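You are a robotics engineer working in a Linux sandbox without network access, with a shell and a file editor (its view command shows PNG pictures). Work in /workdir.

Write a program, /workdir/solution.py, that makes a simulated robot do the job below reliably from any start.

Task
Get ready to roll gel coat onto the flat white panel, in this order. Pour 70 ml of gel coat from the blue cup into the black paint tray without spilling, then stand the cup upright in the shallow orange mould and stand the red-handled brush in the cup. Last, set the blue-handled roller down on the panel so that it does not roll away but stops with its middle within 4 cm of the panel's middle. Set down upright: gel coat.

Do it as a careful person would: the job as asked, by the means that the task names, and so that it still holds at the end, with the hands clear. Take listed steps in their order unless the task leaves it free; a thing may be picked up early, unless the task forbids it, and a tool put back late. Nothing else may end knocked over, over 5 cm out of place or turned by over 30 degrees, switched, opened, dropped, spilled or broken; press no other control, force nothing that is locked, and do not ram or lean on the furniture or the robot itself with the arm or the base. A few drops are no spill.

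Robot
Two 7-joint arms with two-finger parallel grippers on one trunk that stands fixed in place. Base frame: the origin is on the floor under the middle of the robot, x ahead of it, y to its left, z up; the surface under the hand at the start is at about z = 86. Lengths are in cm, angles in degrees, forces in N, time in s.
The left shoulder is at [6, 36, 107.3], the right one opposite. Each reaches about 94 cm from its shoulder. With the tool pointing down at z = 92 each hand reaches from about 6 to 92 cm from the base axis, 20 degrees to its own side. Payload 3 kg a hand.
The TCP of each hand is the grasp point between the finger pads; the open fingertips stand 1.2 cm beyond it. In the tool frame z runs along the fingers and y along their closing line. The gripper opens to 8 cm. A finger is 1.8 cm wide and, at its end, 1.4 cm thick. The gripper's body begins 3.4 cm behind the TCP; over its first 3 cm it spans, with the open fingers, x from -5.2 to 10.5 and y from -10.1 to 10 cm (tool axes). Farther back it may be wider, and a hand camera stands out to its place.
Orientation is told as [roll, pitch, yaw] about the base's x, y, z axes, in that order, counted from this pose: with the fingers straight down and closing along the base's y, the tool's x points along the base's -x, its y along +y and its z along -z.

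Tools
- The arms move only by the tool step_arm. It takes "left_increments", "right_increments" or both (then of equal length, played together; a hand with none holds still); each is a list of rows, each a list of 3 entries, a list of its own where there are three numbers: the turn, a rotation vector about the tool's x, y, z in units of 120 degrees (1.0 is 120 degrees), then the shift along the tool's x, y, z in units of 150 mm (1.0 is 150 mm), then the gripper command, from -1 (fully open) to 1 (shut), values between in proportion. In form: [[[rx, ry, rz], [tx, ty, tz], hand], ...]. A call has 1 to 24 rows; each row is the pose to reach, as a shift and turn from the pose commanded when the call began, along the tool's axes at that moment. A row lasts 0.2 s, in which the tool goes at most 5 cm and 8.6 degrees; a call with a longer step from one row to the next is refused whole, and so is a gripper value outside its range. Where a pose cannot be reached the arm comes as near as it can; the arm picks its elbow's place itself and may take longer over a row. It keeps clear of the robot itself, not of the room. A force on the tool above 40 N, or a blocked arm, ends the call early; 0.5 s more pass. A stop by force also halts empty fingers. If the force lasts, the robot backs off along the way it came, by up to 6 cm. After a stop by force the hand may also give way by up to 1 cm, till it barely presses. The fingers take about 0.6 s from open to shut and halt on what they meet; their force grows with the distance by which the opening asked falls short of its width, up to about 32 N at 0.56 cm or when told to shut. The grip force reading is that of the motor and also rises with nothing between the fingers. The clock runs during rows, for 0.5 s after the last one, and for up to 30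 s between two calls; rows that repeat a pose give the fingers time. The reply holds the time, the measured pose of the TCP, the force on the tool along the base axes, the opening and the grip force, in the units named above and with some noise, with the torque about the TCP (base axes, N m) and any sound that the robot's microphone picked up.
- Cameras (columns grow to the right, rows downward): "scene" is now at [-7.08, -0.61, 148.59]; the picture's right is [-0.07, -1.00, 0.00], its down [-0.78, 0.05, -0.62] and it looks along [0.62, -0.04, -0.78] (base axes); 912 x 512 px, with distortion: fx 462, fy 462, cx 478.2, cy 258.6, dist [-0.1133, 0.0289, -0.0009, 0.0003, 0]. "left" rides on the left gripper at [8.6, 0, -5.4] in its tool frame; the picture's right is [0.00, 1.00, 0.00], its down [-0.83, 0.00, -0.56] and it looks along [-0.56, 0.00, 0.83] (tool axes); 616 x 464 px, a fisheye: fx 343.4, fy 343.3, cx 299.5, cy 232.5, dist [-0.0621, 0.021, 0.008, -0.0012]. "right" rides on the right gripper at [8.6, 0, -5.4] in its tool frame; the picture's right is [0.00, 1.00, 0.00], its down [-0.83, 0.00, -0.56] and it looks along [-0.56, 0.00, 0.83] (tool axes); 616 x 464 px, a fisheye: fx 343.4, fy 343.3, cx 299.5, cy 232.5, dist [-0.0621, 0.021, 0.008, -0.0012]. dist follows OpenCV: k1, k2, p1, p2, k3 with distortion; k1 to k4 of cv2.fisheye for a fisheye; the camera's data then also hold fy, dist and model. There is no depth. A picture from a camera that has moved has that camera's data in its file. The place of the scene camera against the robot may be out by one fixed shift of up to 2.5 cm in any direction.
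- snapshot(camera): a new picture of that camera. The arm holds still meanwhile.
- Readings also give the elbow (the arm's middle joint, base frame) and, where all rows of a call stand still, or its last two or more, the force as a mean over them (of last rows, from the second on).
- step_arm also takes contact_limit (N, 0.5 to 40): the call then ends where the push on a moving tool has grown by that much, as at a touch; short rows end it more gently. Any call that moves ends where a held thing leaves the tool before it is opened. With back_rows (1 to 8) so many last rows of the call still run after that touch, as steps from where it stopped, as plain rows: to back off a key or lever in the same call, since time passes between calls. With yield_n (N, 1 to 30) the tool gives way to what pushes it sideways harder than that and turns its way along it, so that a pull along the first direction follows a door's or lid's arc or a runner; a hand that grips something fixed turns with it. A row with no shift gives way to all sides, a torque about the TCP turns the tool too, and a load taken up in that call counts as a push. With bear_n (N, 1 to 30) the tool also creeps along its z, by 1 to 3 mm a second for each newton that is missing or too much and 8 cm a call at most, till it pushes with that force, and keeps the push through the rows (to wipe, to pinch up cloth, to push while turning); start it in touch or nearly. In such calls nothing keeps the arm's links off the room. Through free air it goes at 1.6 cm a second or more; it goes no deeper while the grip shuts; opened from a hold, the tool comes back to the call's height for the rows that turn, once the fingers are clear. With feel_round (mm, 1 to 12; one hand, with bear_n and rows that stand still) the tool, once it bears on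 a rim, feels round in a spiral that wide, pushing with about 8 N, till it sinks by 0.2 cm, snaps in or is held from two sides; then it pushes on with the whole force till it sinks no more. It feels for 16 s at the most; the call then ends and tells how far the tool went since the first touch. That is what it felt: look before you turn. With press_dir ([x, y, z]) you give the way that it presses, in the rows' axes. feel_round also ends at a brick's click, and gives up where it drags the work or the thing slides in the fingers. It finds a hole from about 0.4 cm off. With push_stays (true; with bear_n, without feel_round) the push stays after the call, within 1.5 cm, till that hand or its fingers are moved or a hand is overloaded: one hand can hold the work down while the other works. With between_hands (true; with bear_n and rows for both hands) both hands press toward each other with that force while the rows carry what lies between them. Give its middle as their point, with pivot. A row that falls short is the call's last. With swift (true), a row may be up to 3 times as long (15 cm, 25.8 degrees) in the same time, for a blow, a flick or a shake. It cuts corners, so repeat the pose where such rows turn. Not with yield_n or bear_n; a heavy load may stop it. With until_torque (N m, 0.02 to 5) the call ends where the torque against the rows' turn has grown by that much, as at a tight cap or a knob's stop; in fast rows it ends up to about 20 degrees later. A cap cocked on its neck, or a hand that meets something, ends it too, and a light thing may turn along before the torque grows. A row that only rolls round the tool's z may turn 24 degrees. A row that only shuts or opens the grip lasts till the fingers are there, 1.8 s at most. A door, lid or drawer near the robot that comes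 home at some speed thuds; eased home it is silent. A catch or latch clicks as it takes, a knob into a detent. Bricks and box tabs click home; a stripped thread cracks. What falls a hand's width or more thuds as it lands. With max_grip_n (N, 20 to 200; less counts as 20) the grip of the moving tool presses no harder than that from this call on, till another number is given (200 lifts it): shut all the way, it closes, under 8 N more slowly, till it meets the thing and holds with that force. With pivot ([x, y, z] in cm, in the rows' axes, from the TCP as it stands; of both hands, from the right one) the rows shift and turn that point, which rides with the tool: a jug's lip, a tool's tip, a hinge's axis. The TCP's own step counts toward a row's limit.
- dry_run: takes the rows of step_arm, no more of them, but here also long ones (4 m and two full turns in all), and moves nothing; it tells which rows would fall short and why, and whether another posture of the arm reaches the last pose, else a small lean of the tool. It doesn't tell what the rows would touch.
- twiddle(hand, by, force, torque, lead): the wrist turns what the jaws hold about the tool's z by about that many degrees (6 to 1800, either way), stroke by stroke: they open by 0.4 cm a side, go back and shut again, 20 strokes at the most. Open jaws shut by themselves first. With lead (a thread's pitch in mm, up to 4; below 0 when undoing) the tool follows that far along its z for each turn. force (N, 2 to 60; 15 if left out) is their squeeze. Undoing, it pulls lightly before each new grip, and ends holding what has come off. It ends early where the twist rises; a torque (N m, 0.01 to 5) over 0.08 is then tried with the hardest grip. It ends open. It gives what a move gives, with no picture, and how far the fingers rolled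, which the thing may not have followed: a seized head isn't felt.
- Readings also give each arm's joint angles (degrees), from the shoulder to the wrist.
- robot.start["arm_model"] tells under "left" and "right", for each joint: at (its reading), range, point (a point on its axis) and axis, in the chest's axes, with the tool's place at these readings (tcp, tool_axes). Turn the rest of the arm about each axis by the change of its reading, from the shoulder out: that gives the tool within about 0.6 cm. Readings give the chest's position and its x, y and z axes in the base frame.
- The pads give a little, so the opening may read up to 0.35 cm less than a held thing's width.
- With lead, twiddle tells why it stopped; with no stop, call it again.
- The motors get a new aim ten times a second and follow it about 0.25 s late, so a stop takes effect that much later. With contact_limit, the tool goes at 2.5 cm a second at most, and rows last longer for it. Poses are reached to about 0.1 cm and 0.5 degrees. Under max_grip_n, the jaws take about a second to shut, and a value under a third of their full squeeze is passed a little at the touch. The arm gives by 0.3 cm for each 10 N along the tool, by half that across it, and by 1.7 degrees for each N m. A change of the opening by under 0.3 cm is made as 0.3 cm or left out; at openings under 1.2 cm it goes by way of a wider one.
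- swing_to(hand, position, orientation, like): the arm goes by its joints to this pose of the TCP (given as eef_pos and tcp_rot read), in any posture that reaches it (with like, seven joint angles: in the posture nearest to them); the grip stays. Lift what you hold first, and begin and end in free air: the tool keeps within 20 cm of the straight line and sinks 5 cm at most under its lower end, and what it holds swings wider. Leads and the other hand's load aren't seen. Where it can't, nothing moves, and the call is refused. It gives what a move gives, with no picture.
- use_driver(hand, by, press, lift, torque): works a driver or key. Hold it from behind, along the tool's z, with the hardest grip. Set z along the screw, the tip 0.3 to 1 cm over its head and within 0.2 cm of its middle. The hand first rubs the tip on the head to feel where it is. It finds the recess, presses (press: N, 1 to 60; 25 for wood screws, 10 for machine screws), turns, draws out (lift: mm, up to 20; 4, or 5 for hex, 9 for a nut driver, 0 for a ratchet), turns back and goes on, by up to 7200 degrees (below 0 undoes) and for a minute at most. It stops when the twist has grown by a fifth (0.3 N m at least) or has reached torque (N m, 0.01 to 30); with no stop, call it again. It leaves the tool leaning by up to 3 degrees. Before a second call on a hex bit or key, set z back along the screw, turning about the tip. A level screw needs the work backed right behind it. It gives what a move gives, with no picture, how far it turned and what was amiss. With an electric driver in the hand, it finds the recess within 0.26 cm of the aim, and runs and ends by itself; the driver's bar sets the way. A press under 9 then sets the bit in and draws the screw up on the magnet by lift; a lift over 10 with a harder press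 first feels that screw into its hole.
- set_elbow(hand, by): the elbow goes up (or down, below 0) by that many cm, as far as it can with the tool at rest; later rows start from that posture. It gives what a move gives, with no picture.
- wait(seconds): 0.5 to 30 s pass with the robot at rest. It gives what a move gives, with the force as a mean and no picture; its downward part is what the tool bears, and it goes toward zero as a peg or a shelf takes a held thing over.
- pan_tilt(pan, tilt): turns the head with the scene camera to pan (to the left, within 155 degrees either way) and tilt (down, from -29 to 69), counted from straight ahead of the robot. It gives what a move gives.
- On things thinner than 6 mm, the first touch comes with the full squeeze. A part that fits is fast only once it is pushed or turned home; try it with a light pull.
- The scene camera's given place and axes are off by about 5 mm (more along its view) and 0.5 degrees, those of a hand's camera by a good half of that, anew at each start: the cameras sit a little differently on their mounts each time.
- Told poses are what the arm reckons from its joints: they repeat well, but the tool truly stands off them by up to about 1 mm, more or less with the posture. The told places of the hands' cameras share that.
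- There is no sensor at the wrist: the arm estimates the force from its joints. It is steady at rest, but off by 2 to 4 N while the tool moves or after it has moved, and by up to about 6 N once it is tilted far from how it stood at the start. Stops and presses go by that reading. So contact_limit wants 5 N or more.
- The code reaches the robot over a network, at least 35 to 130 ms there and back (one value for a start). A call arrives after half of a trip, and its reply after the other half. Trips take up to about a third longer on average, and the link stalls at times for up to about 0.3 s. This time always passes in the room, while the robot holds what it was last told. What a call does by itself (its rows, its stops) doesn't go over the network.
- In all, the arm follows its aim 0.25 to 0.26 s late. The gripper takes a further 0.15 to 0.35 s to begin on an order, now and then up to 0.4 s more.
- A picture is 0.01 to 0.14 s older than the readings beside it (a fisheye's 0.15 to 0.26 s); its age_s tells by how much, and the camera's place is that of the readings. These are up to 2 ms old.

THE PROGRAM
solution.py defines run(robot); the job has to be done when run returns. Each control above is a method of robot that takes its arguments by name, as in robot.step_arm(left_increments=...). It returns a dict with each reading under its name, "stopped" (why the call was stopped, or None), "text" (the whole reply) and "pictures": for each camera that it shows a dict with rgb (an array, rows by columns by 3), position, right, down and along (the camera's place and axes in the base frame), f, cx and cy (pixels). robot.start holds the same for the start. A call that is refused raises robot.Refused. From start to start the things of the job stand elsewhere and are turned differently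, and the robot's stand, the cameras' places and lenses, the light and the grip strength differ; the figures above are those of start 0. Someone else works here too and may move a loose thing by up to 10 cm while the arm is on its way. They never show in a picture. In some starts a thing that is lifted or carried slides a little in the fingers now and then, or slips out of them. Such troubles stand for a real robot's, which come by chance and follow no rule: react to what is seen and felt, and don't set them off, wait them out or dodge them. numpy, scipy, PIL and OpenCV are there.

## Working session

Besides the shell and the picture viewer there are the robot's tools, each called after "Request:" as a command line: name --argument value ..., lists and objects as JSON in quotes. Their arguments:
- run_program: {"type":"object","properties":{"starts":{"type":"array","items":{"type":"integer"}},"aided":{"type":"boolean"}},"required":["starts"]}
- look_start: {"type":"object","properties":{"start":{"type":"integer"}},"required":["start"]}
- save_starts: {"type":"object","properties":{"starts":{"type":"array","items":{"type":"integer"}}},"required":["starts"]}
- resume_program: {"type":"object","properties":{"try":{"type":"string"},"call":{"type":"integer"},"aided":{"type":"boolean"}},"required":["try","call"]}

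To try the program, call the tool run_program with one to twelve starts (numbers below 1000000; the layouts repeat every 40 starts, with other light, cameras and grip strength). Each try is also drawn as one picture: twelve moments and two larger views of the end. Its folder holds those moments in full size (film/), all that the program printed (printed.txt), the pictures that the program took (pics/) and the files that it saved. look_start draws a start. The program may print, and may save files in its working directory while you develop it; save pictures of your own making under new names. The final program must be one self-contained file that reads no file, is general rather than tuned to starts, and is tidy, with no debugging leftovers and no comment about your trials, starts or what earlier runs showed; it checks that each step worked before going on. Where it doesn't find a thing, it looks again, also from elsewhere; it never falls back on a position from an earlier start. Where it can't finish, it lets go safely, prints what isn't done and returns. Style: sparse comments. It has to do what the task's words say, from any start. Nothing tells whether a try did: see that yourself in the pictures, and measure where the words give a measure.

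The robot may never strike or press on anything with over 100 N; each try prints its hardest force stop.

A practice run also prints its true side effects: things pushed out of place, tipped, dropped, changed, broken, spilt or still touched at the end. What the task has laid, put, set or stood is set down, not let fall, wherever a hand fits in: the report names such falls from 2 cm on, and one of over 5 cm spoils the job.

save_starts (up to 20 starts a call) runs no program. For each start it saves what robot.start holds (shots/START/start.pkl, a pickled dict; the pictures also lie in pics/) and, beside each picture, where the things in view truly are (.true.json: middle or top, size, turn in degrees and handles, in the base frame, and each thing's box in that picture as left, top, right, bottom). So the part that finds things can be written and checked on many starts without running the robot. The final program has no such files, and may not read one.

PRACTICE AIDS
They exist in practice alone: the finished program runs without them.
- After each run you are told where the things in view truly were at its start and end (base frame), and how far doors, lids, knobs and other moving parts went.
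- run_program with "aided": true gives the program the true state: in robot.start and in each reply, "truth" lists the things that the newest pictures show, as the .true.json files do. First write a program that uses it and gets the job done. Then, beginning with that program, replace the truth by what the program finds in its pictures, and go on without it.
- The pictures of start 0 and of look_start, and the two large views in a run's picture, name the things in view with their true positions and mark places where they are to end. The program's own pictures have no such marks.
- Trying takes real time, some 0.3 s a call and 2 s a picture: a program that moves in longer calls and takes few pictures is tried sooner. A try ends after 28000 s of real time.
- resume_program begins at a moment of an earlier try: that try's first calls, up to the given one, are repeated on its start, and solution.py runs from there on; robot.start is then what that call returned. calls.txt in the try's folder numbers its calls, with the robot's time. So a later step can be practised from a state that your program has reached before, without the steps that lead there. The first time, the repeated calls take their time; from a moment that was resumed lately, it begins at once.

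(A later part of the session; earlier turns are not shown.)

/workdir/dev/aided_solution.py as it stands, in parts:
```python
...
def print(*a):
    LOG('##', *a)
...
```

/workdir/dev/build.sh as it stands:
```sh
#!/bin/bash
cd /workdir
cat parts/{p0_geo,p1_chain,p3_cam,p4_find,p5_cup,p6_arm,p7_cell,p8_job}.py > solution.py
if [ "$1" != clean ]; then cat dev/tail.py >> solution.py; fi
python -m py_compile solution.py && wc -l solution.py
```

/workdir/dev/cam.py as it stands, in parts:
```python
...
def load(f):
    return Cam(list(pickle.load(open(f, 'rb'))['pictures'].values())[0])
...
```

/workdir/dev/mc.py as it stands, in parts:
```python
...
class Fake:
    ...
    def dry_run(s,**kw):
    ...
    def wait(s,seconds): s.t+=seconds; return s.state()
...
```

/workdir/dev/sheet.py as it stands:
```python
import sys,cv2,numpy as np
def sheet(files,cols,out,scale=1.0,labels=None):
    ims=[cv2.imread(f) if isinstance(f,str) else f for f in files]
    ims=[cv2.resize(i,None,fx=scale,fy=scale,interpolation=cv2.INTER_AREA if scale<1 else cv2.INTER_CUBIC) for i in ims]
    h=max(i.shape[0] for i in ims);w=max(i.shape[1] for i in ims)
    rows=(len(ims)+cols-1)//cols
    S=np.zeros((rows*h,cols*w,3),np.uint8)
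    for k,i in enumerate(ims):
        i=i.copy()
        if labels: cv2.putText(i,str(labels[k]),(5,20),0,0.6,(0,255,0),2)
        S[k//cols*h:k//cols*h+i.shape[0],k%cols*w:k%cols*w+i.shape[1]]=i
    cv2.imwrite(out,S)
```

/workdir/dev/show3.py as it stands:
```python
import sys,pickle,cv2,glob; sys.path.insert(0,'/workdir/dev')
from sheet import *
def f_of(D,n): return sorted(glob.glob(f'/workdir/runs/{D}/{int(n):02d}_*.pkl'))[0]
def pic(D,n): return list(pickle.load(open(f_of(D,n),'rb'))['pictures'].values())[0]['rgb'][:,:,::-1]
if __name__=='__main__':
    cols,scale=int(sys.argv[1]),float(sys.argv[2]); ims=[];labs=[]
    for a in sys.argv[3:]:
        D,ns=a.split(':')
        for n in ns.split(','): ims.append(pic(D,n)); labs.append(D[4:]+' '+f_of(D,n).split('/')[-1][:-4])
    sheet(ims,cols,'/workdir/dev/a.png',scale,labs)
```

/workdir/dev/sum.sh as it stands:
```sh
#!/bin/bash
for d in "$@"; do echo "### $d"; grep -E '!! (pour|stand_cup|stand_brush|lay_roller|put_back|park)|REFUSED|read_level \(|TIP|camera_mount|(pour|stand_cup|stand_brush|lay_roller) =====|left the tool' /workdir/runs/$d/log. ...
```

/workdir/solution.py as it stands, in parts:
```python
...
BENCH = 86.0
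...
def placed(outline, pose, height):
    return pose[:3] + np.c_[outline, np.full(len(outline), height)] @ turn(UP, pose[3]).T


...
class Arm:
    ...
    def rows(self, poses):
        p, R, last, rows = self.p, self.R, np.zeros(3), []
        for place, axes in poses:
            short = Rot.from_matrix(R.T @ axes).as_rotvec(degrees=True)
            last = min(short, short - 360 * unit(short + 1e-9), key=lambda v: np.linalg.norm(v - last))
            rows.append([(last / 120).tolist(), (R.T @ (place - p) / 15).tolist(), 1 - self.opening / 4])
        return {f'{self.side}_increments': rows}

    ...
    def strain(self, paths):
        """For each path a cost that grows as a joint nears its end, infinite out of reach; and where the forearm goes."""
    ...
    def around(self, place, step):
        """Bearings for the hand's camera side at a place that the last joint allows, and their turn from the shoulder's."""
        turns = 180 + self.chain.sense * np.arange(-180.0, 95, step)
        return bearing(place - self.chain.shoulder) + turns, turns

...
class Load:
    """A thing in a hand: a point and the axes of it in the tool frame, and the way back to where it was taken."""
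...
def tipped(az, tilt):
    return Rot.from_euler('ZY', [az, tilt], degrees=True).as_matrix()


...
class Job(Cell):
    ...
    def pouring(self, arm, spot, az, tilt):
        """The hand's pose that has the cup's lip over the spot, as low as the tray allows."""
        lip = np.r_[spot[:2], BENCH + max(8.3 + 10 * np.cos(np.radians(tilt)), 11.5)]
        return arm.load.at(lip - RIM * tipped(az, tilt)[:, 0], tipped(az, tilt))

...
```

Request:
run_program --starts '[6,8,9,10,11,12,13,16]' --aided true

```text
start 6: the program ran to its end; ended at 395 s after 227 calls; force stops 0; side effects: none; picture: runs/015_start6/film.png
truly, at the start (base frame, cm): gel coat cup middle [42.2, 3.6, 91.0], turned 86.0 degrees; paint tray middle [36.8, -19.9, 89.2], turned 173.0 degrees; mould top [53.9, 25.3, 86.6], turned -2.0 degrees; laminating brush middle [31.1, 17.8, 86.8], turned -88.0 degrees; resin roller middle [33.9, -47.9, 87.2], turned -18.0 degrees; fibreglass panel middle [66.5, -23.6, 86.6], turned -170.0 degrees; mixing cup middle [81.5, 24.0, 91.0], turned -90.0 degrees; hatch mould middle [53.9, 25.3, 87.3], turned -2.0 degrees; fume fan vanes middle [93.5, -12.1, 112.5], turned to 0.0 degrees (shut 0.0, open 180.0); roller drum middle [45.4, -52.2, 87.2], turned to 1.2 degrees (shut 0.0, open 360.0); mixing cup middle [79.5, 34.0, 91.0], turned -90.0 degrees; catalyst pump middle [102.4, 25.0, 113.1], slid to -0.0 (shut 0.0, open 1.3); wax tin middle [90.5, 4.0, 87.5], turned -90.0 degrees; black cable middle [80.5, -49.9, 86.4]; fume fan speed dial middle [90.7, -11.3, 90.7], turned to 0.0 degrees (shut 0.0, open 120.0); left carton flap middle [64.1, -75.0, 99.0], turned to 200.2 degrees (shut 0.0, open 190.0)
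truly, at the end (base frame, cm): gel coat cup middle [54.0, 25.3, 91.6], turned 106.0 degrees; paint tray middle [36.8, -19.9, 89.2], turned 173.0 degrees; mould top [53.9, 25.3, 86.6], turned -2.0 degrees; laminating brush middle [54.1, 25.6, 98.0], turned 82.0 degrees; resin roller middle [65.7, -22.2, 88.4], turned -44.0 degrees; fibreglass panel middle [66.5, -23.6, 86.6], turned -170.0 degrees; left carton flap middle [64.1, -75.0, 99.0], turned to 200.2 degrees (shut 0.0, open 190.0); front carton flap middle [42.0, -100.3, 97.9], turned to 214.2 degrees (shut 0.0, open 190.0)
truly, parts that move: fume fan vanes turns from 0 (shut) to 180 (open) degrees: 0 at the start, 0 to 0 on the way, 0 at the end; roller drum turns from 0 (shut) to 360 (open) degrees: 1.2 at the start, -1.3 to 4.8 on the way, 4.7 at the end; catalyst pump slides from 0 (shut) to 13 (open) mm: -0 at the start, -0 to -0 on the way, -0 at the end; fume fan speed dial turns from 0 (shut) to 120 (open) degrees: 0 at the start, 0 to 0 on the way, 0 at the end; left carton flap turns from 0 (shut) to 190 (open) degrees: 200.2 at the start, 200.2 to 200.2 on the way, 200.2 at the end; front carton flap turns from 0 (shut) to 190 (open) degrees: 214.2 at the start, 214.2 to 214.2 on the way, 214.2 at the end; resin scale tare button slides from 0 (shut) to 2 (open) mm: -0 at the start, -0 to -0 on the way, -0 at the end; vent cock turns from 0 (shut) to 90 (open) degrees: 0 at the start, 0 to 0 on the way, 0 at the end
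All done.

start 8: the program ran to its end; ended at 407 s after 235 calls; force stops 0; side effects: none; picture: runs/015_start8/film.png
truly, at the start (base frame, cm): gel coat cup middle [38.1, 15.9, 91.0], turned 77.0 degrees; paint tray middle [41.6, -8.5, 89.2], turned 96.0 degrees; mould top [56.5, 35.0, 86.6], turned -90.0 degrees; laminating brush middle [27.1, 32.8, 86.8], turned 142.0 degrees; resin roller middle [36.7, -39.7, 87.2], turned -24.0 degrees; fibreglass panel middle [67.4, -14.6, 86.6], turned 176.0 degrees; fume fan vanes middle [88.5, -2.1, 112.5], turned to 0.0 degrees (shut 0.0, open 180.0); hatch mould middle [56.5, 35.0, 87.3], turned -90.0 degrees; mixing cup middle [76.5, 34.0, 91.0], turned -90.0 degrees; wax sponge middle [85.0, -21.5, 87.3]; black cable middle [75.5, -39.9, 86.4]; mixing cup middle [74.5, 44.0, 91.0], turned -90.0 degrees; fume fan middle [92.5, -3.1, 105.9], turned -105.0 degrees; fume fan speed dial middle [85.7, -1.3, 90.7], turned to 0.0 degrees (shut 0.0, open 120.0); catalyst pump middle [97.4, 35.0, 113.1], slid to -0.0 (shut 0.0, open 1.3); roller drum middle [47.7, -45.1, 87.2], turned to 0.9 degrees (shut 0.0, open 360.0)
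truly, at the end (base frame, cm): gel coat cup middle [56.8, 35.3, 91.6], turned 67.0 degrees; paint tray middle [41.6, -8.5, 89.2], turned 96.0 degrees; mould top [56.5, 35.0, 86.6], turned -90.0 degrees; laminating brush middle [56.4, 33.4, 97.9], turned 79.0 degrees; resin roller middle [65.9, -15.7, 88.4], turned 51.0 degrees; fibreglass panel middle [67.4, -14.6, 86.6], turned 176.0 degrees; front carton flap middle [37.0, -90.3, 97.9], turned to 214.2 degrees (shut 0.0, open 190.0); left carton flap middle [59.1, -65.0, 99.0], turned to 200.2 degrees (shut 0.0, open 190.0); wiring bag middle [58.3, -82.2, 96.7]; rubber mallet middle [33.0, -79.7, 88.6], turned -94.0 degrees; vice jaw middle [20.0, 92.0, 93.0], slid to 0.0 (shut 0.0, open 8.0); wiring bag middle [58.3, -82.2, 92.8], turned -89.0 degrees
truly, parts that move: fume fan vanes turns from 0 (shut) to 180 (open) degrees: 0 at the start, 0 to 0 on the way, 0 at the end; fume fan speed dial turns from 0 (shut) to 120 (open) degrees: 0 at the start, 0 to 0 on the way, 0 at the end; catalyst pump slides from 0 (shut) to 13 (open) mm: -0 at the start, -0 to -0 on the way, -0 at the end; roller drum turns from 0 (shut) to 360 (open) degrees: 0.9 at the start, -0.2 to 2.6 on the way, 2.6 at the end; front carton flap turns from 0 (shut) to 190 (open) degrees: 214.2 at the start, 214.2 to 214.2 on the way, 214.2 at the end; left carton flap turns from 0 (shut) to 190 (open) degrees: 200.2 at the start, 200.2 to 200.2 on the way, 200.2 at the end; resin scale tare button slides from 0 (shut) to 2 (open) mm: -0 at the start, -0 to -0 on the way, -0 at the end; vice jaw slides from 0 (shut) to 80 (open) mm: 0 at the start, 0 to 0 on the way, 0 at the end
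All done.

start 9: the program ran to its end; ended at 396 s after 264 calls; force stops 0; side effects: spilled 23 ml or g; something was spilt; picture: runs/015_start9/film.png
truly, at the start (base frame, cm): gel coat cup middle [45.8, 9.4, 91.0], turned -5.0 degrees; paint tray middle [31.7, -14.9, 89.2], turned 7.0 degrees; mould top [56.5, 30.0, 86.6], turned -90.0 degrees; laminating brush middle [38.4, 32.5, 86.8], turned 104.0 degrees; resin roller middle [46.3, -47.7, 87.2], turned 21.0 degrees; fibreglass panel middle [61.1, -18.3, 86.6], turned 172.0 degrees; mixing cup middle [74.5, 39.0, 91.0], turned -90.0 degrees; hatch mould middle [56.5, 30.0, 87.3], turned -90.0 degrees; mixing cup middle [76.5, 29.0, 91.0], turned -90.0 degrees; resin jug middle [73.3, 53.0, 93.2], turned 100.0 degrees; roller drum middle [57.9, -43.7, 87.2], turned to 0.9 degrees (shut 0.0, open 360.0); catalyst pump middle [97.4, 30.0, 113.1], slid to -0.0 (shut 0.0, open 1.3); resin scale tare button middle [82.4, 46.5, 87.9], slid to -0.0 (shut 0.0, open 0.2); fume fan vanes middle [88.4, -7.1, 112.5], turned to 0.0 degrees (shut 0.0, open 180.0); pump collar middle [101.3, 30.0, 105.5], turned -90.0 degrees; black cable middle [75.5, -44.9, 86.4]
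truly, at the end (base frame, cm): gel coat cup middle [56.8, 29.8, 91.6], turned 7.0 degrees; paint tray middle [31.7, -14.9, 89.2], turned 7.0 degrees; mould top [56.5, 30.0, 86.6], turned -90.0 degrees; laminating brush middle [56.9, 29.7, 98.0], turned -82.0 degrees; resin roller middle [59.7, -19.3, 88.4], turned 47.0 degrees; fibreglass panel middle [61.1, -18.3, 86.6], turned 172.0 degrees; left carton flap middle [59.1, -70.0, 99.0], turned to 200.2 degrees (shut 0.0, open 190.0); front carton flap middle [37.0, -95.3, 97.9], turned to 214.2 degrees (shut 0.0, open 190.0); wiring bag middle [58.3, -87.2, 96.7]; rubber mallet middle [33.0, -84.7, 88.6], turned -94.0 degrees
truly, parts that move: roller drum turns from 0 (shut) to 360 (open) degrees: 0.9 at the start, -30.5 to 98.8 on the way, 97.8 at the end; catalyst pump slides from 0 (shut) to 13 (open) mm: -0 at the start, -0 to -0 on the way, -0 at the end; resin scale tare button slides from 0 (shut) to 2 (open) mm: -0 at the start, -0 to -0 on the way, -0 at the end; fume fan vanes turns from 0 (shut) to 180 (open) degrees: 0 at the start, 0 to 0 on the way, 0 at the end; left carton flap turns from 0 (shut) to 190 (open) degrees: 200.2 at the start, 200.2 to 200.2 on the way, 200.2 at the end; front carton flap turns from 0 (shut) to 190 (open) degrees: 214.2 at the start, 214.2 to 214.2 on the way, 214.2 at the end; fume fan speed dial turns from 0 (shut) to 120 (open) degrees: 0 at the start, 0 to 0 on the way, 0 at the end; vent cock turns from 0 (shut) to 90 (open) degrees: 0 at the start, 0 to 0 on the way, 0 at the end
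All done.

start 10: the program ran to its end; ended at 340 s after 215 calls; force stops 0; side effects: none; picture: runs/015_start10/film.png
truly, at the start (base frame, cm): gel coat cup middle [53.0, 4.2, 91.0], turned -65.0 degrees; paint tray middle [50.0, -20.0, 89.2], turned -90.0 degrees; mould top [66.5, 25.0, 86.6], turned -90.0 degrees; laminating brush middle [41.8, 27.8, 86.8], turned 174.0 degrees; resin roller middle [38.0, -54.3, 87.2], turned 79.0 degrees; fibreglass panel middle [76.7, -28.0, 86.6], turned 7.0 degrees; hatch mould middle [66.5, 25.0, 87.3], turned -90.0 degrees; roller drum middle [40.9, -42.4, 87.2], turned to 0.9 degrees (shut 0.0, open 360.0)
truly, at the end (base frame, cm): gel coat cup middle [66.6, 24.9, 91.6], turned -73.0 degrees; paint tray middle [50.0, -20.0, 89.2], turned -90.0 degrees; mould top [66.5, 25.0, 86.6], turned -90.0 degrees; laminating brush middle [66.6, 24.8, 98.0], turned -70.0 degrees; resin roller middle [75.4, -29.3, 88.4], turned 62.0 degrees; fibreglass panel middle [76.7, -28.0, 86.6], turned 7.0 degrees
truly, parts that move: roller drum turns from 0 (shut) to 360 (open) degrees: 0.9 at the start, 0.9 to 14.7 on the way, 12.8 at the end; vice jaw slides from 0 (shut) to 80 (open) mm: 0 at the start, 0 to 0 on the way, 0 at the end; catalyst pump slides from 0 (shut) to 13 (open) mm: -0 at the start, -0 to -0 on the way, -0 at the end; resin scale tare button slides from 0 (shut) to 2 (open) mm: -0 at the start, -0 to -0 on the way, -0 at the end; fume fan vanes turns from 0 (shut) to 180 (open) degrees: 0 at the start, 0 to 0 on the way, 0 at the end; fume fan speed dial turns from 0 (shut) to 120 (open) degrees: 0 at the start, 0 to 0 on the way, 0 at the end; vent cock turns from 0 (shut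) to 90 (open) degrees: 0 at the start, 0 to 0 on the way, 0 at the end; left carton flap turns from 0 (shut) to 190 (open) degrees: 200.2 at the start, 200.2 to 200.2 on the way, 200.2 at the end
All done.

start 11: the program ran to its end; ended at 421 s after 260 calls; force stops 0; side effects: none; picture: runs/015_start11/film.png
truly, at the start (base frame, cm): gel coat cup middle [53.0, 9.0, 91.0], turned 69.0 degrees; paint tray middle [43.7, -15.2, 89.2], turned 7.0 degrees; mould top [66.5, 30.0, 86.6], turned -90.0 degrees; laminating brush middle [40.6, 31.4, 86.8], turned 134.0 degrees; resin roller middle [39.7, -47.7, 87.2], turned 43.0 degrees; fibreglass panel middle [78.3, -25.6, 86.6], turned 177.0 degrees; hatch mould middle [66.5, 30.0, 87.3], turned -90.0 degrees; roller drum middle [49.1, -39.7, 87.2], turned to 0.9 degrees (shut 0.0, open 360.0); mixing cup middle [84.5, 39.0, 91.0], turned -90.0 degrees; mixing cup middle [86.5, 29.0, 91.0], turned -90.0 degrees; resin jug middle [83.3, 53.0, 93.2], turned 100.0 degrees
truly, at the end (base frame, cm): gel coat cup middle [66.4, 29.8, 91.6], turned 60.0 degrees; paint tray middle [43.7, -15.2, 89.2], turned 7.0 degrees; mould top [66.5, 30.0, 86.6], turned -90.0 degrees; laminating brush middle [66.6, 29.5, 98.0], turned -67.0 degrees; resin roller middle [77.8, -23.9, 88.4], turned -57.0 degrees; fibreglass panel middle [78.3, -25.6, 86.6], turned 177.0 degrees; vice jaw middle [30.0, 87.0, 93.0], slid to 0.0 (shut 0.0, open 8.0); front carton flap middle [47.0, -95.3, 97.9], turned to 214.2 degrees (shut 0.0, open 190.0)
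truly, parts that move: roller drum turns from 0 (shut) to 360 (open) degrees: 0.9 at the start, 0.8 to 11 on the way, 11 at the end; front carton flap turns from 0 (shut) to 190 (open) degrees: 214.2 at the start, 214.2 to 214.2 on the way, 214.2 at the end; vice jaw slides from 0 (shut) to 80 (open) mm: 0 at the start, 0 to 0 on the way, 0 at the end; catalyst pump slides from 0 (shut) to 13 (open) mm: -0 at the start, -0 to -0 on the way, -0 at the end; resin scale tare button slides from 0 (shut) to 2 (open) mm: -0 at the start, -0 to -0 on the way, -0 at the end; fume fan speed dial turns from 0 (shut) to 120 (open) degrees: 0 at the start, 0 to 0 on the way, 0 at the end; fume fan vanes turns from 0 (shut) to 180 (open) degrees: 0 at the start, 0 to 0 on the way, 0 at the end; vent cock turns from 0 (shut) to 90 (open) degrees: 0 at the start, 0 to 0 on the way, 0 at the end
All done.

start 12: the program ran to its end; ended at 356 s after 220 calls; force stops 0; side effects: none; picture: runs/015_start12/film.png
truly, at the start (base frame, cm): gel coat cup middle [60.6, 19.2, 91.0], turned -59.0 degrees; paint tray middle [41.9, -12.7, 89.2], turned -179.0 degrees; mould top [57.5, 41.1, 86.6], turned -89.0 degrees; laminating brush middle [36.8, 31.8, 86.8], turned 98.0 degrees; resin roller middle [63.3, -41.3, 87.2], turned -93.0 degrees; fibreglass panel middle [73.6, -4.9, 86.6], turned 2.0 degrees; hatch mould middle [57.5, 41.1, 87.3], turned -89.0 degrees; fume fan vanes middle [93.5, -2.1, 112.5], turned to 0.0 degrees (shut 0.0, open 180.0); mixing cup middle [81.5, 34.0, 91.0], turned -90.0 degrees
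truly, at the end (base frame, cm): gel coat cup middle [57.5, 40.9, 91.6], turned -16.0 degrees; paint tray middle [41.9, -12.7, 89.2], turned -179.0 degrees; mould top [57.5, 41.1, 86.6], turned -89.0 degrees; laminating brush middle [57.5, 40.8, 98.0], turned -84.0 degrees; resin roller middle [72.3, -6.1, 88.4], turned 57.0 degrees; fibreglass panel middle [73.6, -4.9, 86.6], turned 1.0 degrees; front carton flap middle [42.0, -90.3, 97.9], turned to 214.2 degrees (shut 0.0, open 190.0); left carton flap middle [64.1, -65.0, 99.0], turned to 200.2 degrees (shut 0.0, open 190.0); rubber mallet middle [38.0, -79.7, 88.6], turned -94.0 degrees
truly, parts that move: fume fan vanes turns from 0 (shut) to 180 (open) degrees: 0 at the start, 0 to 0 on the way, 0 at the end; vice jaw slides from 0 (shut) to 80 (open) mm: 0 at the start, 0 to 0 on the way, 0 at the end; front carton flap turns from 0 (shut) to 190 (open) degrees: 214.2 at the start, 214.2 to 214.2 on the way, 214.2 at the end; left carton flap turns from 0 (shut) to 190 (open) degrees: 200.2 at the start, 200.2 to 200.2 on the way, 200.2 at the end; resin scale tare button slides from 0 (shut) to 2 (open) mm: -0 at the start, -0 to -0 on the way, -0 at the end; catalyst pump slides from 0 (shut) to 13 (open) mm: -0 at the start, -0 to -0 on the way, -0 at the end; fume fan speed dial turns from 0 (shut) to 120 (open) degrees: 0 at the start, 0 to 0 on the way, 0 at the end; roller drum turns from 0 (shut) to 360 (open) degrees: 0.9 at the start, 0.1 to 7.7 on the way, 7.3 at the end
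All done.

start 13: the program ran to its end; ended at 359 s after 221 calls; force stops 0; side effects: none; picture: runs/015_start13/film.png
truly, at the start (base frame, cm): gel coat cup middle [29.3, 15.0, 91.0], turned 95.0 degrees; paint tray middle [36.6, -9.4, 89.2], turned 176.0 degrees; mould top [61.5, 35.0, 86.6], turned -90.0 degrees; laminating brush middle [37.9, 38.1, 86.8], turned -120.0 degrees; resin roller middle [40.3, -36.3, 87.2], turned -175.0 degrees; fibreglass panel middle [70.7, -10.4, 86.6], turned 85.0 degrees; hatch mould middle [61.5, 35.0, 87.3], turned -90.0 degrees; mixing cup middle [81.5, 34.0, 91.0], turned -90.0 degrees; mixing cup middle [79.5, 44.0, 91.0], turned -90.0 degrees
truly, at the end (base frame, cm): gel coat cup middle [61.6, 34.9, 91.6], turned 86.0 degrees; paint tray middle [36.6, -9.4, 89.2], turned 176.0 degrees; mould top [61.5, 35.0, 86.6], turned -90.0 degrees; laminating brush middle [61.6, 34.8, 98.0], turned -76.0 degrees; resin roller middle [69.0, -8.9, 88.4], turned -45.0 degrees; fibreglass panel middle [70.7, -10.4, 86.6], turned 85.0 degrees; front carton flap middle [42.0, -90.3, 97.9], turned to 214.2 degrees (shut 0.0, open 190.0); vice jaw middle [25.0, 92.0, 93.0], slid to 0.0 (shut 0.0, open 8.0); left carton flap middle [64.1, -65.0, 99.0], turned to 200.2 degrees (shut 0.0, open 190.0); rubber mallet middle [38.0, -79.7, 88.6], turned -94.0 degrees
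truly, parts that move: vice jaw slides from 0 (shut) to 80 (open) mm: 0 at the start, 0 to 0 on the way, 0 at the end; front carton flap turns from 0 (shut) to 190 (open) degrees: 214.2 at the start, 214.2 to 214.2 on the way, 214.2 at the end; left carton flap turns from 0 (shut) to 190 (open) degrees: 200.2 at the start, 200.2 to 200.2 on the way, 200.2 at the end; catalyst pump slides from 0 (shut) to 13 (open) mm: -0 at the start, -0 to -0 on the way, -0 at the end; resin scale tare button slides from 0 (shut) to 2 (open) mm: -0 at the start, -0 to -0 on the way, -0 at the end; roller drum turns from 0 (shut) to 360 (open) degrees: 0.9 at the start, 0.9 to 22 on the way, 22 at the end; fume fan vanes turns from 0 (shut) to 180 (open) degrees: 0 at the start, 0 to 0 on the way, 0 at the end; fume fan speed dial turns from 0 (shut) to 120 (open) degrees: 0 at the start, 0 to 0 on the way, 0 at the end
All done.

start 16: the program ran to its end; ended at 369 s after 226 calls; force stops 0; side effects: none; picture: runs/015_start16/film.png
truly, at the start (base frame, cm): gel coat cup middle [53.3, 20.2, 91.0], turned -92.0 degrees; paint tray middle [55.0, -5.0, 89.2], turned -90.0 degrees; mould top [71.5, 40.0, 86.6], turned -90.0 degrees; laminating brush middle [40.1, 49.5, 86.8], turned 113.0 degrees; resin roller middle [51.5, -38.2, 87.2], turned 83.0 degrees; fibreglass panel middle [82.0, -8.0, 86.6], turned 0.0 degrees; hatch mould middle [71.5, 40.0, 87.3], turned -90.0 degrees; roller drum middle [53.6, -26.1, 87.2], turned to 0.9 degrees (shut 0.0, open 360.0)
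truly, at the end (base frame, cm): gel coat cup middle [71.7, 39.7, 91.6], turned -89.0 degrees; paint tray middle [55.0, -5.0, 89.2], turned -90.0 degrees; mould top [71.5, 40.0, 86.6], turned -90.0 degrees; laminating brush middle [71.7, 39.7, 98.0], turned -28.0 degrees; resin roller middle [82.6, -10.1, 88.4], turned 130.0 degrees; fibreglass panel middle [82.0, -8.0, 86.6], turned 0.0 degrees; front carton flap middle [52.0, -85.3, 97.9], turned to 214.2 degrees (shut 0.0, open 190.0); rubber mallet middle [48.0, -74.7, 88.6], turned -94.0 degrees
truly, parts that move: roller drum turns from 0 (shut) to 360 (open) degrees: 0.9 at the start, -73.4 to 0.9 on the way, -52.4 at the end; vice jaw slides from 0 (shut) to 80 (open) mm: 0 at the start, 0 to 0 on the way, 0 at the end; front carton flap turns from 0 (shut) to 190 (open) degrees: 214.2 at the start, 214.2 to 214.2 on the way, 214.2 at the end; catalyst pump slides from 0 (shut) to 13 (open) mm: -0 at the start, -0 to -0 on the way, -0 at the end; resin scale tare button slides from 0 (shut) to 2 (open) mm: -0 at the start, -0 to -0 on the way, -0 at the end; fume fan vanes turns from 0 (shut) to 180 (open) degrees: 0 at the start, 0 to 0 on the way, 0 at the end; fume fan speed dial turns from 0 (shut) to 120 (open) degrees: 0 at the start, 0 to 0 on the way, 0 at the end; vent cock turns from 0 (shut) to 90 (open) degrees: 0 at the start, 0 to 0 on the way, 0 at the end
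All done.
```

```bash
cd /workdir && dev/sum.sh 015_start{6,8,9,10,11,12,13,16} | grep -vE "camera_mount|=====" | tr -s ' ' | sed 's/read_level/RL/; s/tip TIP/T/' | awk '/^###/{printf "\n%s ",$2; next} {sub(/^\[[^]]*\]/,""); printf "%s;",$0}'; echo; sed -n '/snap 8 /,/pour =====/p' runs/015_start9/log.txt | cut -c1-250 | grep -vE "search|snap " | head -70
```

```text
015_start6  RL (133.5, False) ; T (133.5, 63.5) 69.48 ; RL (73.9, False) ; T (73.9, 63.5) 71.70 ; RL (61.6, False) ;
015_start8  RL (134.3, False) ; T (134.3, 64.3) 69.33 ; RL (73.7, False) ; T (73.7, 64.3) 71.37 ; RL (65.6, False) ;
015_start9  REFUSED swing_to ['straighten', 'view', 'locate', 'pour'] it found no way there; nothing moved; step_arm l 11 play<move<pick<take_cup [ 45.95 9.25 101.73] [ 42 2 2 124 -31 75 -46] F [-2.5 1.8 -0.2] w 1.36 stopped in row 8 (left hand): the hel; !! pick Trouble stopped in row 8 (left hand): the held thing left the tool; the commanded pose is now the measured one; !! pour Trouble stopped in row 8 (left hand): the held thing left the tool; the commanded pose is now the measured one; REFUSED swing_to ['straighten', 'view', 'locate', 'pour'] it found no way there; nothing moved; RL (134.7, False) ; T (134.7, 64.7) 69.26 ; RL (76.1, False) ; T (76.1, 64.7) 71.68 ; RL (62.7, False) ;
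015_start10  RL (134.3, False) ; T (134.3, 64.3) 69.33 ; RL (72.1, False) ; T (72.1, 64.3) 71.08 ; RL (63.6, False) ;
015_start11  RL (134.5, False) ; T (134.5, 64.5) 69.29 ; RL (73.3, False) ; T (73.3, 64.5) 71.22 ; RL (64.7, False) ; step_arm r 8 play<move<pick<pick_handle [ 37.41 -50.5 92.47] [ -3 -17 -18 160 -26 47 -43] F [-0.2 2.1 -0.2] w 0.0 stopped in row 6 (right hand): the ; !! pick Trouble stopped in row 6 (right hand): the held thing left the tool; the commanded pose is now the measured one; !! lay_roller Trouble stopped in row 6 (right hand): the held thing left the tool; the commanded pose is now the measured one;
015_start12  RL (133.9, False) ; T (133.9, 63.9) 69.42 ; RL (72.5, False) ; T (72.5, 63.9) 71.31 ; RL (62.8, False) ;
015_start13  RL (134.1, False) ; T (134.1, 64.1) 69.38 ; RL (73.8, False) ; T (73.8, 64.1) 71.49 ; RL (63.3, False) ;
015_start16  RL (134.5, False) ; T (134.5, 64.5) 69.30 ; RL (74.5, False) ; T (74.5, 64.5) 71.47 ; RL (63.0, False) ;
[  50.1 #38] follow cup True [45.94  9.38 86.    0.  ] {'centre': [45.8, 9.4, 91.0], 'yaw': -5.0, 'tilt': 0} (0.0s)
[  51.2 #39]    step_arm l 2 play<move<pick<take_cup [44.75  4.34 94.61] [ 46  13   3 121 -31  71 -38] F [-4.5  2.1  1.8] w 8.0 
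[  52.3 #41] follow cup True [45.94  9.4  86.    0.  ] {'centre': [45.8, 9.4, 91.0], 'yaw': -5.0, 'tilt': 0} (0.0s)
[  53.1 #42]    step_arm l 1 play<move<pick<take_cup [44.85  4.88 94.64] [ 45  12   3 122 -30  71 -38] F [-2.7  0.1 -0.4] w 8.0 
[  55.5 #43]    step_arm l 9 play<move<pick<take_cup [45.91  9.23 94.6 ] [ 43   9   1 127 -33  67 -40] F [-3.4  0.5  0.3] w 8.0 
[  56.6 #45] follow cup True [45.94  9.46 86.    0.  ] {'centre': [45.8, 9.4, 91.0], 'yaw': -5.0, 'tilt': 0} (0.1s)
[  58.7 #46]    step_arm l 6 play<set_jaws<pick<take_cup [45.89  9.21 94.6 ] [ 43   9   1 128 -33  67 -40] F [-3.4  0.2  0.7] w 7.13 
[  60.9 #47]    step_arm l 11 play<move<pick<take_cup [ 45.95   9.25 101.73] [ 42   2   2 124 -31  75 -46] F [-2.5  1.8 -0.2] w 1.36 stopped in row 8 (left hand): the held thing left the tool; the commanded pose is now the measured one
[  60.9 #47] !! pick Trouble stopped in row 8 (left hand): the held thing left the tool; the commanded pose is now the measured one
[  60.9 #47] !! pour Trouble stopped in row 8 (left hand): the held thing left the tool; the commanded pose is now the measured one
[  63.6 #49]    step_arm l 3 play<move<rise<put_back [ 45.96   9.26 106.01] [ 42   0   3 121 -30  80 -48] F [-2.9  1.3  0.2] w 0.0 
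[  65.9 #50]    step_arm l 6 play<set_jaws<put_back [ 45.95   9.26 106.04] [ 42   0   3 121 -30  80 -48] F [-2.8  1.3  0.2] w 7.97 
[  65.9 #50] put_back ===== None (0.0s)
[  71.0 #52]    step_arm l 22 play<go<park [ 48.98  61.37 123.16] [  3  -7 -30 101  -8  93 -28] F [ 0.7 -0.3  0.4] w 7.97 
[  73.3 #53]    step_arm l 9 play<go<park [ 32.07  68.06 125.96] [ -7 -32 -32 116 -16  91  -5] F [ 0.7 -0.6  1.2] w 7.97 
[  73.3 #53] go left k 0 cost 0.00 best 0.00 n 1 / 1 tool [-150.2   -0.    -0.1] (0.0s)
[  75.3 #54]    swing_to l 0 straighten<park [ 32.05  68.08 125.95] [-50 -26  -1 117   0  88 -21] F [-1.   0.5  2.9] w 7.97 
[  78.6 #56]    step_arm r 6 play<set_jaws<put_back [ 31.98 -67.96 125.99] [-50 -26  -1 117   0  89 -21] F [-0.6  0.1 -0.7] w 8.0 
[  78.6 #56] put_back ===== None (0.0s)
[  83.6 #58]    step_arm l 22 play<go<view<locate [ 55.54  28.39 118.33] [-13  -4  29 106 -20  91 -58] F [-1.9  2.2  1.8] w 7.97 
[  84.8 #59]    step_arm l 2 play<go<view<locate [ 57.44  24.97 117.91] [-10   1  32 102 -24  92 -58] F [-2.7  0.6 -0.8] w 7.97 
[  84.8 #59] go left k 53 cost 0.88 best 0.88 n 123 / 133 tool [98.5 27.1 -0.2] (0.0s)
[  86.5 #60]    swing_to l 0 straighten<view<locate<pour [ 57.41  24.98 117.93] [-10   1  32 102 -24  92 -58] F [-3.4 -0.2  0.8] w 7.97 
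[  87.6 #62] spot mould [56.73 29.95 86.   89.83] {'centre': [56.5, 30.0, 87.3], 'yaw': -90.0, 'tilt': 0} (0.1s)
[  91.6 #64]    step_arm l 15 play<go<view<locate [ 28.35 -17.88 121.71] [ 30  20  57  80 -38 105 -54] F [-1.3  1.6  1.3] w 7.97 
[  91.6 #64] go left k 53 cost 0.51 best 0.51 n 110 / 133 tool [42.4 27.2 -0. ] (0.0s)
[  91.6 #64] REFUSED swing_to ['straighten', 'view', 'locate', 'pour'] it found no way there; nothing moved
[  92.7 #66] spot tray [ 32.15 -14.56  86.     6.58] {'centre': [31.7, -14.9, 89.2], 'yaw': 7.0, 'tilt': 0} (0.1s)
[  95.2 #68]    step_arm l 8 play<go<view<locate [ 44.41   4.65 118.21] [  4  -6  42 108 -20  90 -61] F [-3.3  0.6  1.2] w 7.97 
[  95.2 #68] go left k 53 cost 0.61 best 0.61 n 130 / 133 tool [71.1 26.8  0.1] (0.0s)
[  97.2 #69]    swing_to l 0 straighten<view<locate<pour [ 44.44   4.67 118.2 ] [ 45  -4   4 108 -23  91 -58] F [-2.1  1.2  2.5] w 7.97 
[  98.3 #71] spot cup [46.59  8.74 86.    0.  ] {'centre': [46.5, 8.7, 91.0], 'yaw': 1.0, 'tilt': 0} (0.0s)
[ 100.2 #72]    step_arm l 6 play<set_jaws<pick<take_cup [ 44.42   4.64 118.2 ] [ 45  -4   4 108 -23  91 -58] F [-1.7  1.1  2.1] w 7.97 
[ 102.0 #74]    step_arm l 6 play<go<pick<take_cup [45.28  3.7  98.59] [ 44  11   5 118 -30  76 -40] F [-2.3  1.6  2.2] w 7.97 
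[ 102.0 #74] go left k 11 cost 1.53 best 1.53 n 28 / 28 tool [76.4 35.1  0.1] (0.0s)
[ 103.1 #76] follow cup True [46.61  8.74 86.    0.  ] {'centre': [46.5, 8.7, 91.0], 'yaw': 1.0, 'tilt': 0} (0.0s)
[ 104.4 #77]    step_arm l 3 play<move<pick<take_cup [45.41  3.66 94.57] [ 48  14   1 119 -30  71 -39] F [-2.8  0.7  2.2] w 7.97 
[ 105.4 #79] follow cup True [46.61  8.75 86.    0.  ] {'centre': [46.5, 8.7, 91.0], 'yaw': 1.0, 'tilt': 0} (0.0s)
[ 106.3 #80]    step_arm l 1 play<move<pick<take_cup [45.48  4.27 94.6 ] [ 47  14   1 120 -31  70 -39] F [-3.1 -1.5  1.8] w 7.97 
[ 108.7 #81]    step_arm l 9 play<move<pick<take_cup [46.61  8.63 94.56] [ 45  10  -1 125 -32  67 -41] F [-2.5 -0.2  0.6] w 7.97 
[ 109.7 #83] follow cup True [46.65  8.83 86.    0.  ] {'centre': [46.5, 8.7, 91.0], 'yaw': 1.0, 'tilt': 0} (0.0s)
[ 111.8 #84]    step_arm l 6 play<set_jaws<pick<take_cup [46.61  8.6  94.57] [ 45  10  -1 125 -32  68 -41] F [-2.7 -0.5  0.7] w 7.08 
[ 114.5 #85]    step_arm l 11 play<move<pick<take_cup [ 46.6    8.59 104.61] [ 44   2   1 120 -30  79 -48] F [-1.2  1.3 -2.6] w 7.08 
[ 114.5 #85] pick ===== True (0.3s)
[ 116.6 #87] gauge ml 134.7 sure True (np.int64(119), np.int64(101)) axis [ 0.02 -0.01  1.  ] tilt 1.3 guess 0.1 slid True rim [ 46.74   8.75 106.33] {'centre': [46.6, 8.7, 101.1], 'yaw': 1.0, 'tilt': 1} (0.5s)
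[ 116.6 #88] dry_run short ['reaches', 'go', 'over_tray', 'pour'] left hand would fall short: row 12, 13, 14, 15 (row 12: the arm would meet the other arm; short by 0.6 cm and 0.0 degrees; another posture of the arm reaches the last pose)
[ 116.6 #89] dry_run short ['reaches', 'go', 'over_tray', 'pour'] left hand would fall short: row 13, 14, 15, 16, 17 (row 13: the arm would meet the other arm; short by 1.9 cm and 0.0 degrees; another posture of the arm reaches the last pose)
[ 116.6 #90] dry_run short ['reaches', 'go', 'over_tray', 'pour'] left hand would fall short: row 13, 14, 15 (row 13: the arm would meet the other arm; short by 2.9 cm and 0.0 degrees; another posture of the arm reaches the last pose)
[ 116.6 #91] dry_run short ['reaches', 'go', 'over_tray', 'pour'] left hand would fall short: row 11, 12, 13, 14, 15 (row 11: the arm would meet the other arm; short by 0.7 cm and 0.0 degrees; another posture of the arm reaches the last pose)
[ 116.6 #92] dry_run short ['reaches', 'go', 'over_tray', 'pour'] left hand would fall short: row 13 (row 13: the arm would meet the other arm; short by 1.4 cm and 0.0 degrees; another posture of the arm reaches the last pose)
[ 116.6 #93] dry_run short ['reaches', 'go', 'over_tray', 'pour'] left hand would fall short: row 12, 13, 14, 15, 16, 17 (row 12: the arm would meet the other arm; short by 1.8 cm and 1.0 degrees; another posture of the arm reaches the last pose)
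[ 116.6 #94] dry_run short ['reaches', 'go', 'over_tray', 'pour'] left hand would fall short: row 12, 13, 14, 16 (row 12: the arm would meet the other arm; short by 1.0 cm and 0.0 degrees; another posture of the arm reaches the last pose)
[ 116.6 #95] dry_run short ['reaches', 'go', 'over_tray', 'pour'] left hand would fall short: row 13 (row 13: the arm would meet the other arm; short by 2.0 cm and 0.0 degrees; another posture of the arm reaches the last pose)
[ 123.0 #97]    step_arm l 22 play<go<over_tray<pour [ 31.49  -7.05 104.81] [  56  -15    5  147  -46   26 -103] F [-1.2  2.  -2.8] w 7.08 
[ 125.2 #98]    step_arm l 8 play<go<over_tray<pour [ 26.3   -9.12 102.63] [  61  -14    0  152  -44   10 -125] F [ 0.2  1.2 -2.1] w 7.08 
[ 125.2 #98] go left k 153 cost 8.14 best 1.66 n 210 / 285 tool [-47.3  34.7  -1.1] (0.3s)
[ 126.2 #100] follow tray True [ 32.   -14.56  86.     6.85] {'centre': [31.7, -14.9, 89.2], 'yaw': 7.0, 'tilt': 0} (0.0s)
[ 129.3 #102]    step_arm l 11 play<move<read_level<pour [ 41.93 -11.25 102.53] [  64    2  -12  138  -10    5 -166] F [-1.4  0.3 -3.2] w 7.08 
[ 131.3 #104] gauge ml 134.8 sure True (np.int64(119), np.int64(149)) axis [0. 0. 1.] tilt 0.3 guess 0.2 slid False rim [ 42.07 -11.39 104.35] {'centre': [42.0, -11.4, 99.1], 'yaw': -123.0, 'tilt': 1} (0.5s)
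[ 133.1 #106]    step_arm l 3 play<move<read_level<pour [ 42.35 -15.21 102.56] [  64    7  -11  131  -11    7 -163] F [ 0.4  2.3 -1.6] w 7.08 
[ 135.1 #108] gauge ml 134.7 sure True (np.int64(119), np.int64(155)) axis [-0.  0.  1.] tilt 0.2 guess 0.3 slid False rim [ 42.52 -15.37 104.25] {'centre': [42.5, -15.3, 99.0], 'yaw': -123.0, 'tilt': 0} (0.5s)
[ 135.1 #108] read_level (np.float64(134.73802608854584), np.False_) (1.0s)
[ 136.9 #110]    step_arm l 3 play<move<tip<pour [ 41.93 -11.32 102.56] [  62    2  -11  138  -11    6 -165] F [-0.7  0.  -1.8] w 7.08 
[ 139.8 #111]    step_arm l 12 play<tip<pour [ 41.79 -11.04 102.97] [  65   14  -14  105    5   69 -178] F [-1.2 -1.   0.8] w 7.08 
[ 141.9 #113] gauge ml 135.5 sure True (np.int64(120), np.int64(117)) axis [ 0.45 -0.49  0.75] tilt 41.8 guess 42.4 slid False rim [ 42.65 -12.08 104.1 ] {'centre': [40.2, -9.4, 100.2], 'yaw': -127.0, 'tilt': 43} (0.5s)
[ 145.8 #114]    step_arm l 14 play<move<tip<pour [ 26.2   -8.94 102.87] [  70   -3   -6  127    4   63 -164] F [-1.4 -0.1 -1.6] w 7.08 
[ 150.3 #115]    step_arm l 20 play<tip<pour [ 26.85  -9.76 100.77] [  70   17  -10  104   11   93 -169] F [-2.  -0.4 -0.7] w 7.05 
[ 163.2 #117]    step_arm l 19 play<tip<pour [ 26.26  -9.05 102.49] [  55  -14    7  153  -40    8 -127] F [-0.3 -0.2 -1. ] w 7.05 
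[ 163.2 #117] tip TIP (np.float64(134.73802608854584), np.float64(64.73802608854584)) 69.2627931841575 (0.6s)
[ 166.0 #119]    step_arm l 11 play<move<read_level<pour [ 42.01 -11.28 102.64] [  57    2   -5  137  -13    6 -164] F [-1.6  0.3 -1.7] w 7.05 
```

```bash
cd /workdir && ls runs/015_start9/*.pkl | head -34 | xargs -n1 basename | tr '\n' ' '; python dev/show3.py 3 0.75 015_start9:7,10,11,12,13,18,22,23,26
```

```text
01_.pkl 02_calibrate-view.pkl 03_calibrate-view.pkl 04_calibrate-view.pkl 05_locate-view.pkl 06_locate-view.pkl 07_locate-view.pkl 08_take_cup-pick.pkl 09_take_cup-pick.pkl 10_take_cup-pick.pkl 11_locate-view.pkl 12_locate-view.pkl 13_locate-view.pkl 14_take_cup-pick.pkl 15_take_cup-pick.pkl 16_take_cup-pick.pkl 17_take_cup-gauge.pkl 18_pour-over_tray.pkl 19_read_level-gauge.pkl 20_read_level-gauge.pkl 21_tip-gauge.pkl 22_read_level-gauge.pkl 23_read_level-gauge.pkl 24_tip-gauge.pkl 25_read_level-gauge.pkl 26_read_level-gauge.pkl 27_stand_cup-gauge.pkl 28_stand_cup.pkl 29_stand_cup.pkl 30_stand_cup.pkl 31_locate-view.pkl 32_locate-view.pkl 33_stand_brush-cup_from_head.pkl 34_pick_handle-pick.pkl 
```

View /workdir/dev/a.png

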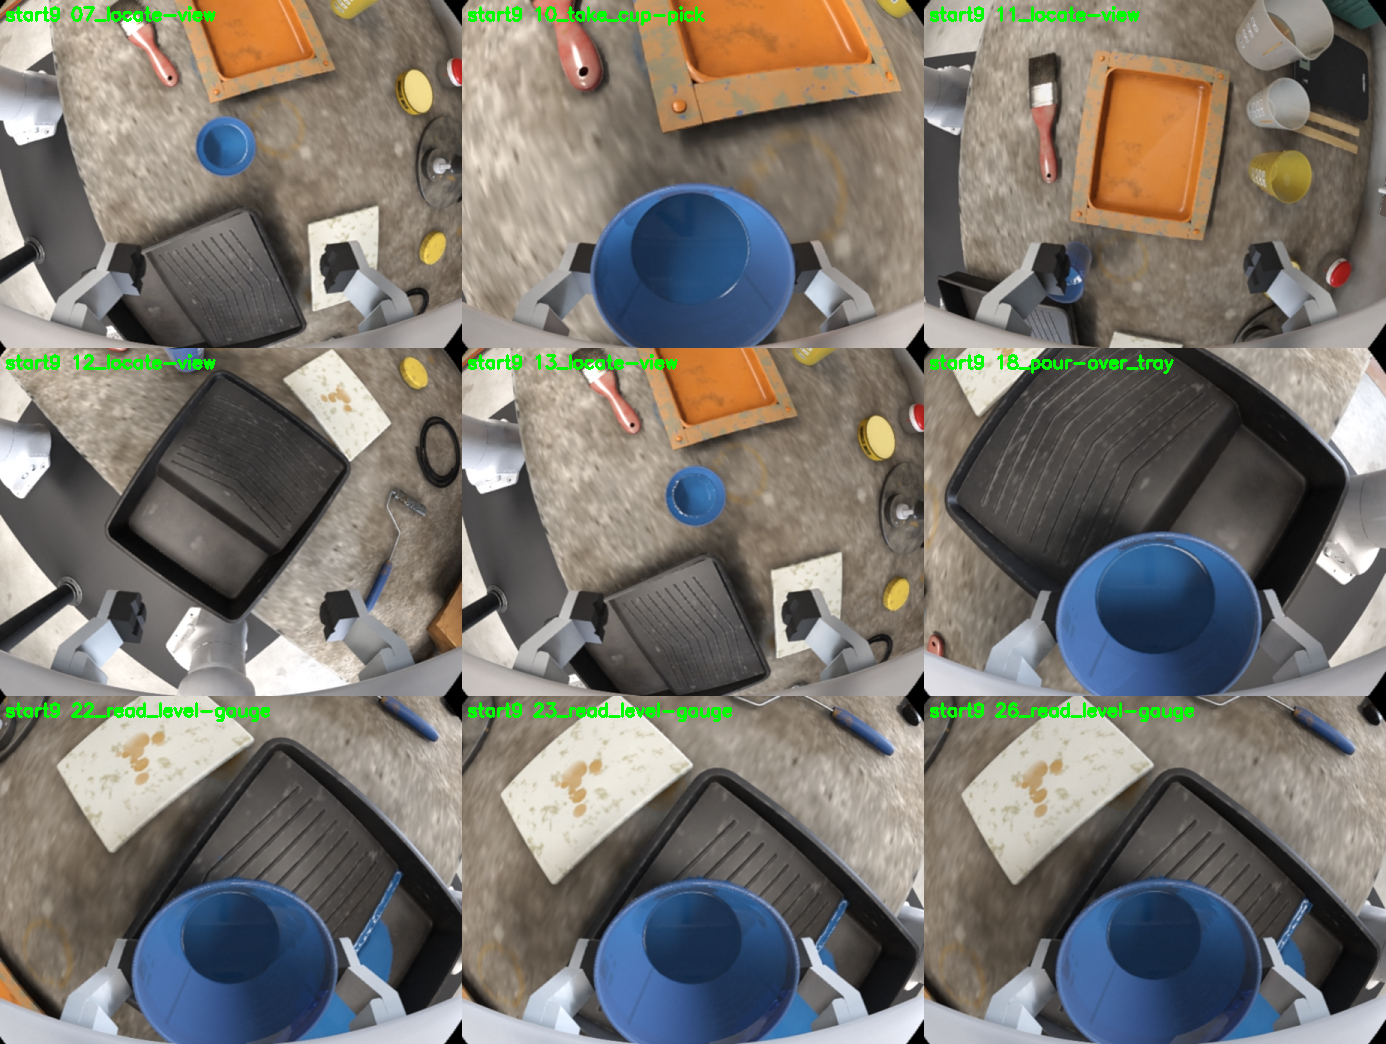

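```bash
cd /workdir && sed -n 85,90p runs/015_start9/calls.txt | cut -c1-150; dev/build.sh clean; cat >> solution.py <<'EOF'


def run(robot):
    import pickle
    state = robot.start
    class P:
        start = pickle.load(open('/workdir/shots/9/start.pkl', 'rb'))
        Refused = robot.Refused
        def __getattr__(s, n): return getattr(robot, n)
    j = Job(P()); j.state = robot.wait(seconds=0.5); arm = j.arms[0]
    arm.opening = 0
    arm.load = Load(arm, 'cup', np.array([46.74, 8.75, 106.33]), tipped(76.4, 0), None)
    tray = np.array([32, -14.56, 86, 6.85])
    azs, turns = arm.around(tray[:3], 15)
    out = []
    for y in (-6, 0, 6):
        for az in azs:
            spot = placed(np.array([[-9.7, y]]), tray, 0)[0]
            path = [j.pouring(arm, spot, az, t) for t in (0, 30, 60, 86)]
            route = arm.route(*path[0], BENCH + 18.8, 2.0, 5.0)
            poses = route[::-(1 + len(route) // 18)][::-1] + path[1:]
            r = robot.dry_run(**arm.rows(poses))
            out.append((y, az, poses, r['text']))
            print(y, round(az), len(poses), np.round(arm.strain([path])[0], 1), r['text'][:130].replace('\n', ' '))
    pickle.dump((out, {k: v for k, v in j.state.items() if k != 'pictures'}), open('probe.pkl', 'wb'))
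EOF
```

```text
85 114.5 s step_arm
86 116.6 s wait
87 116.6 s snapshot
88 117.4 s dry_run
89 117.5 s dry_run
90 117.5 s dry_run
1310 solution.py
```

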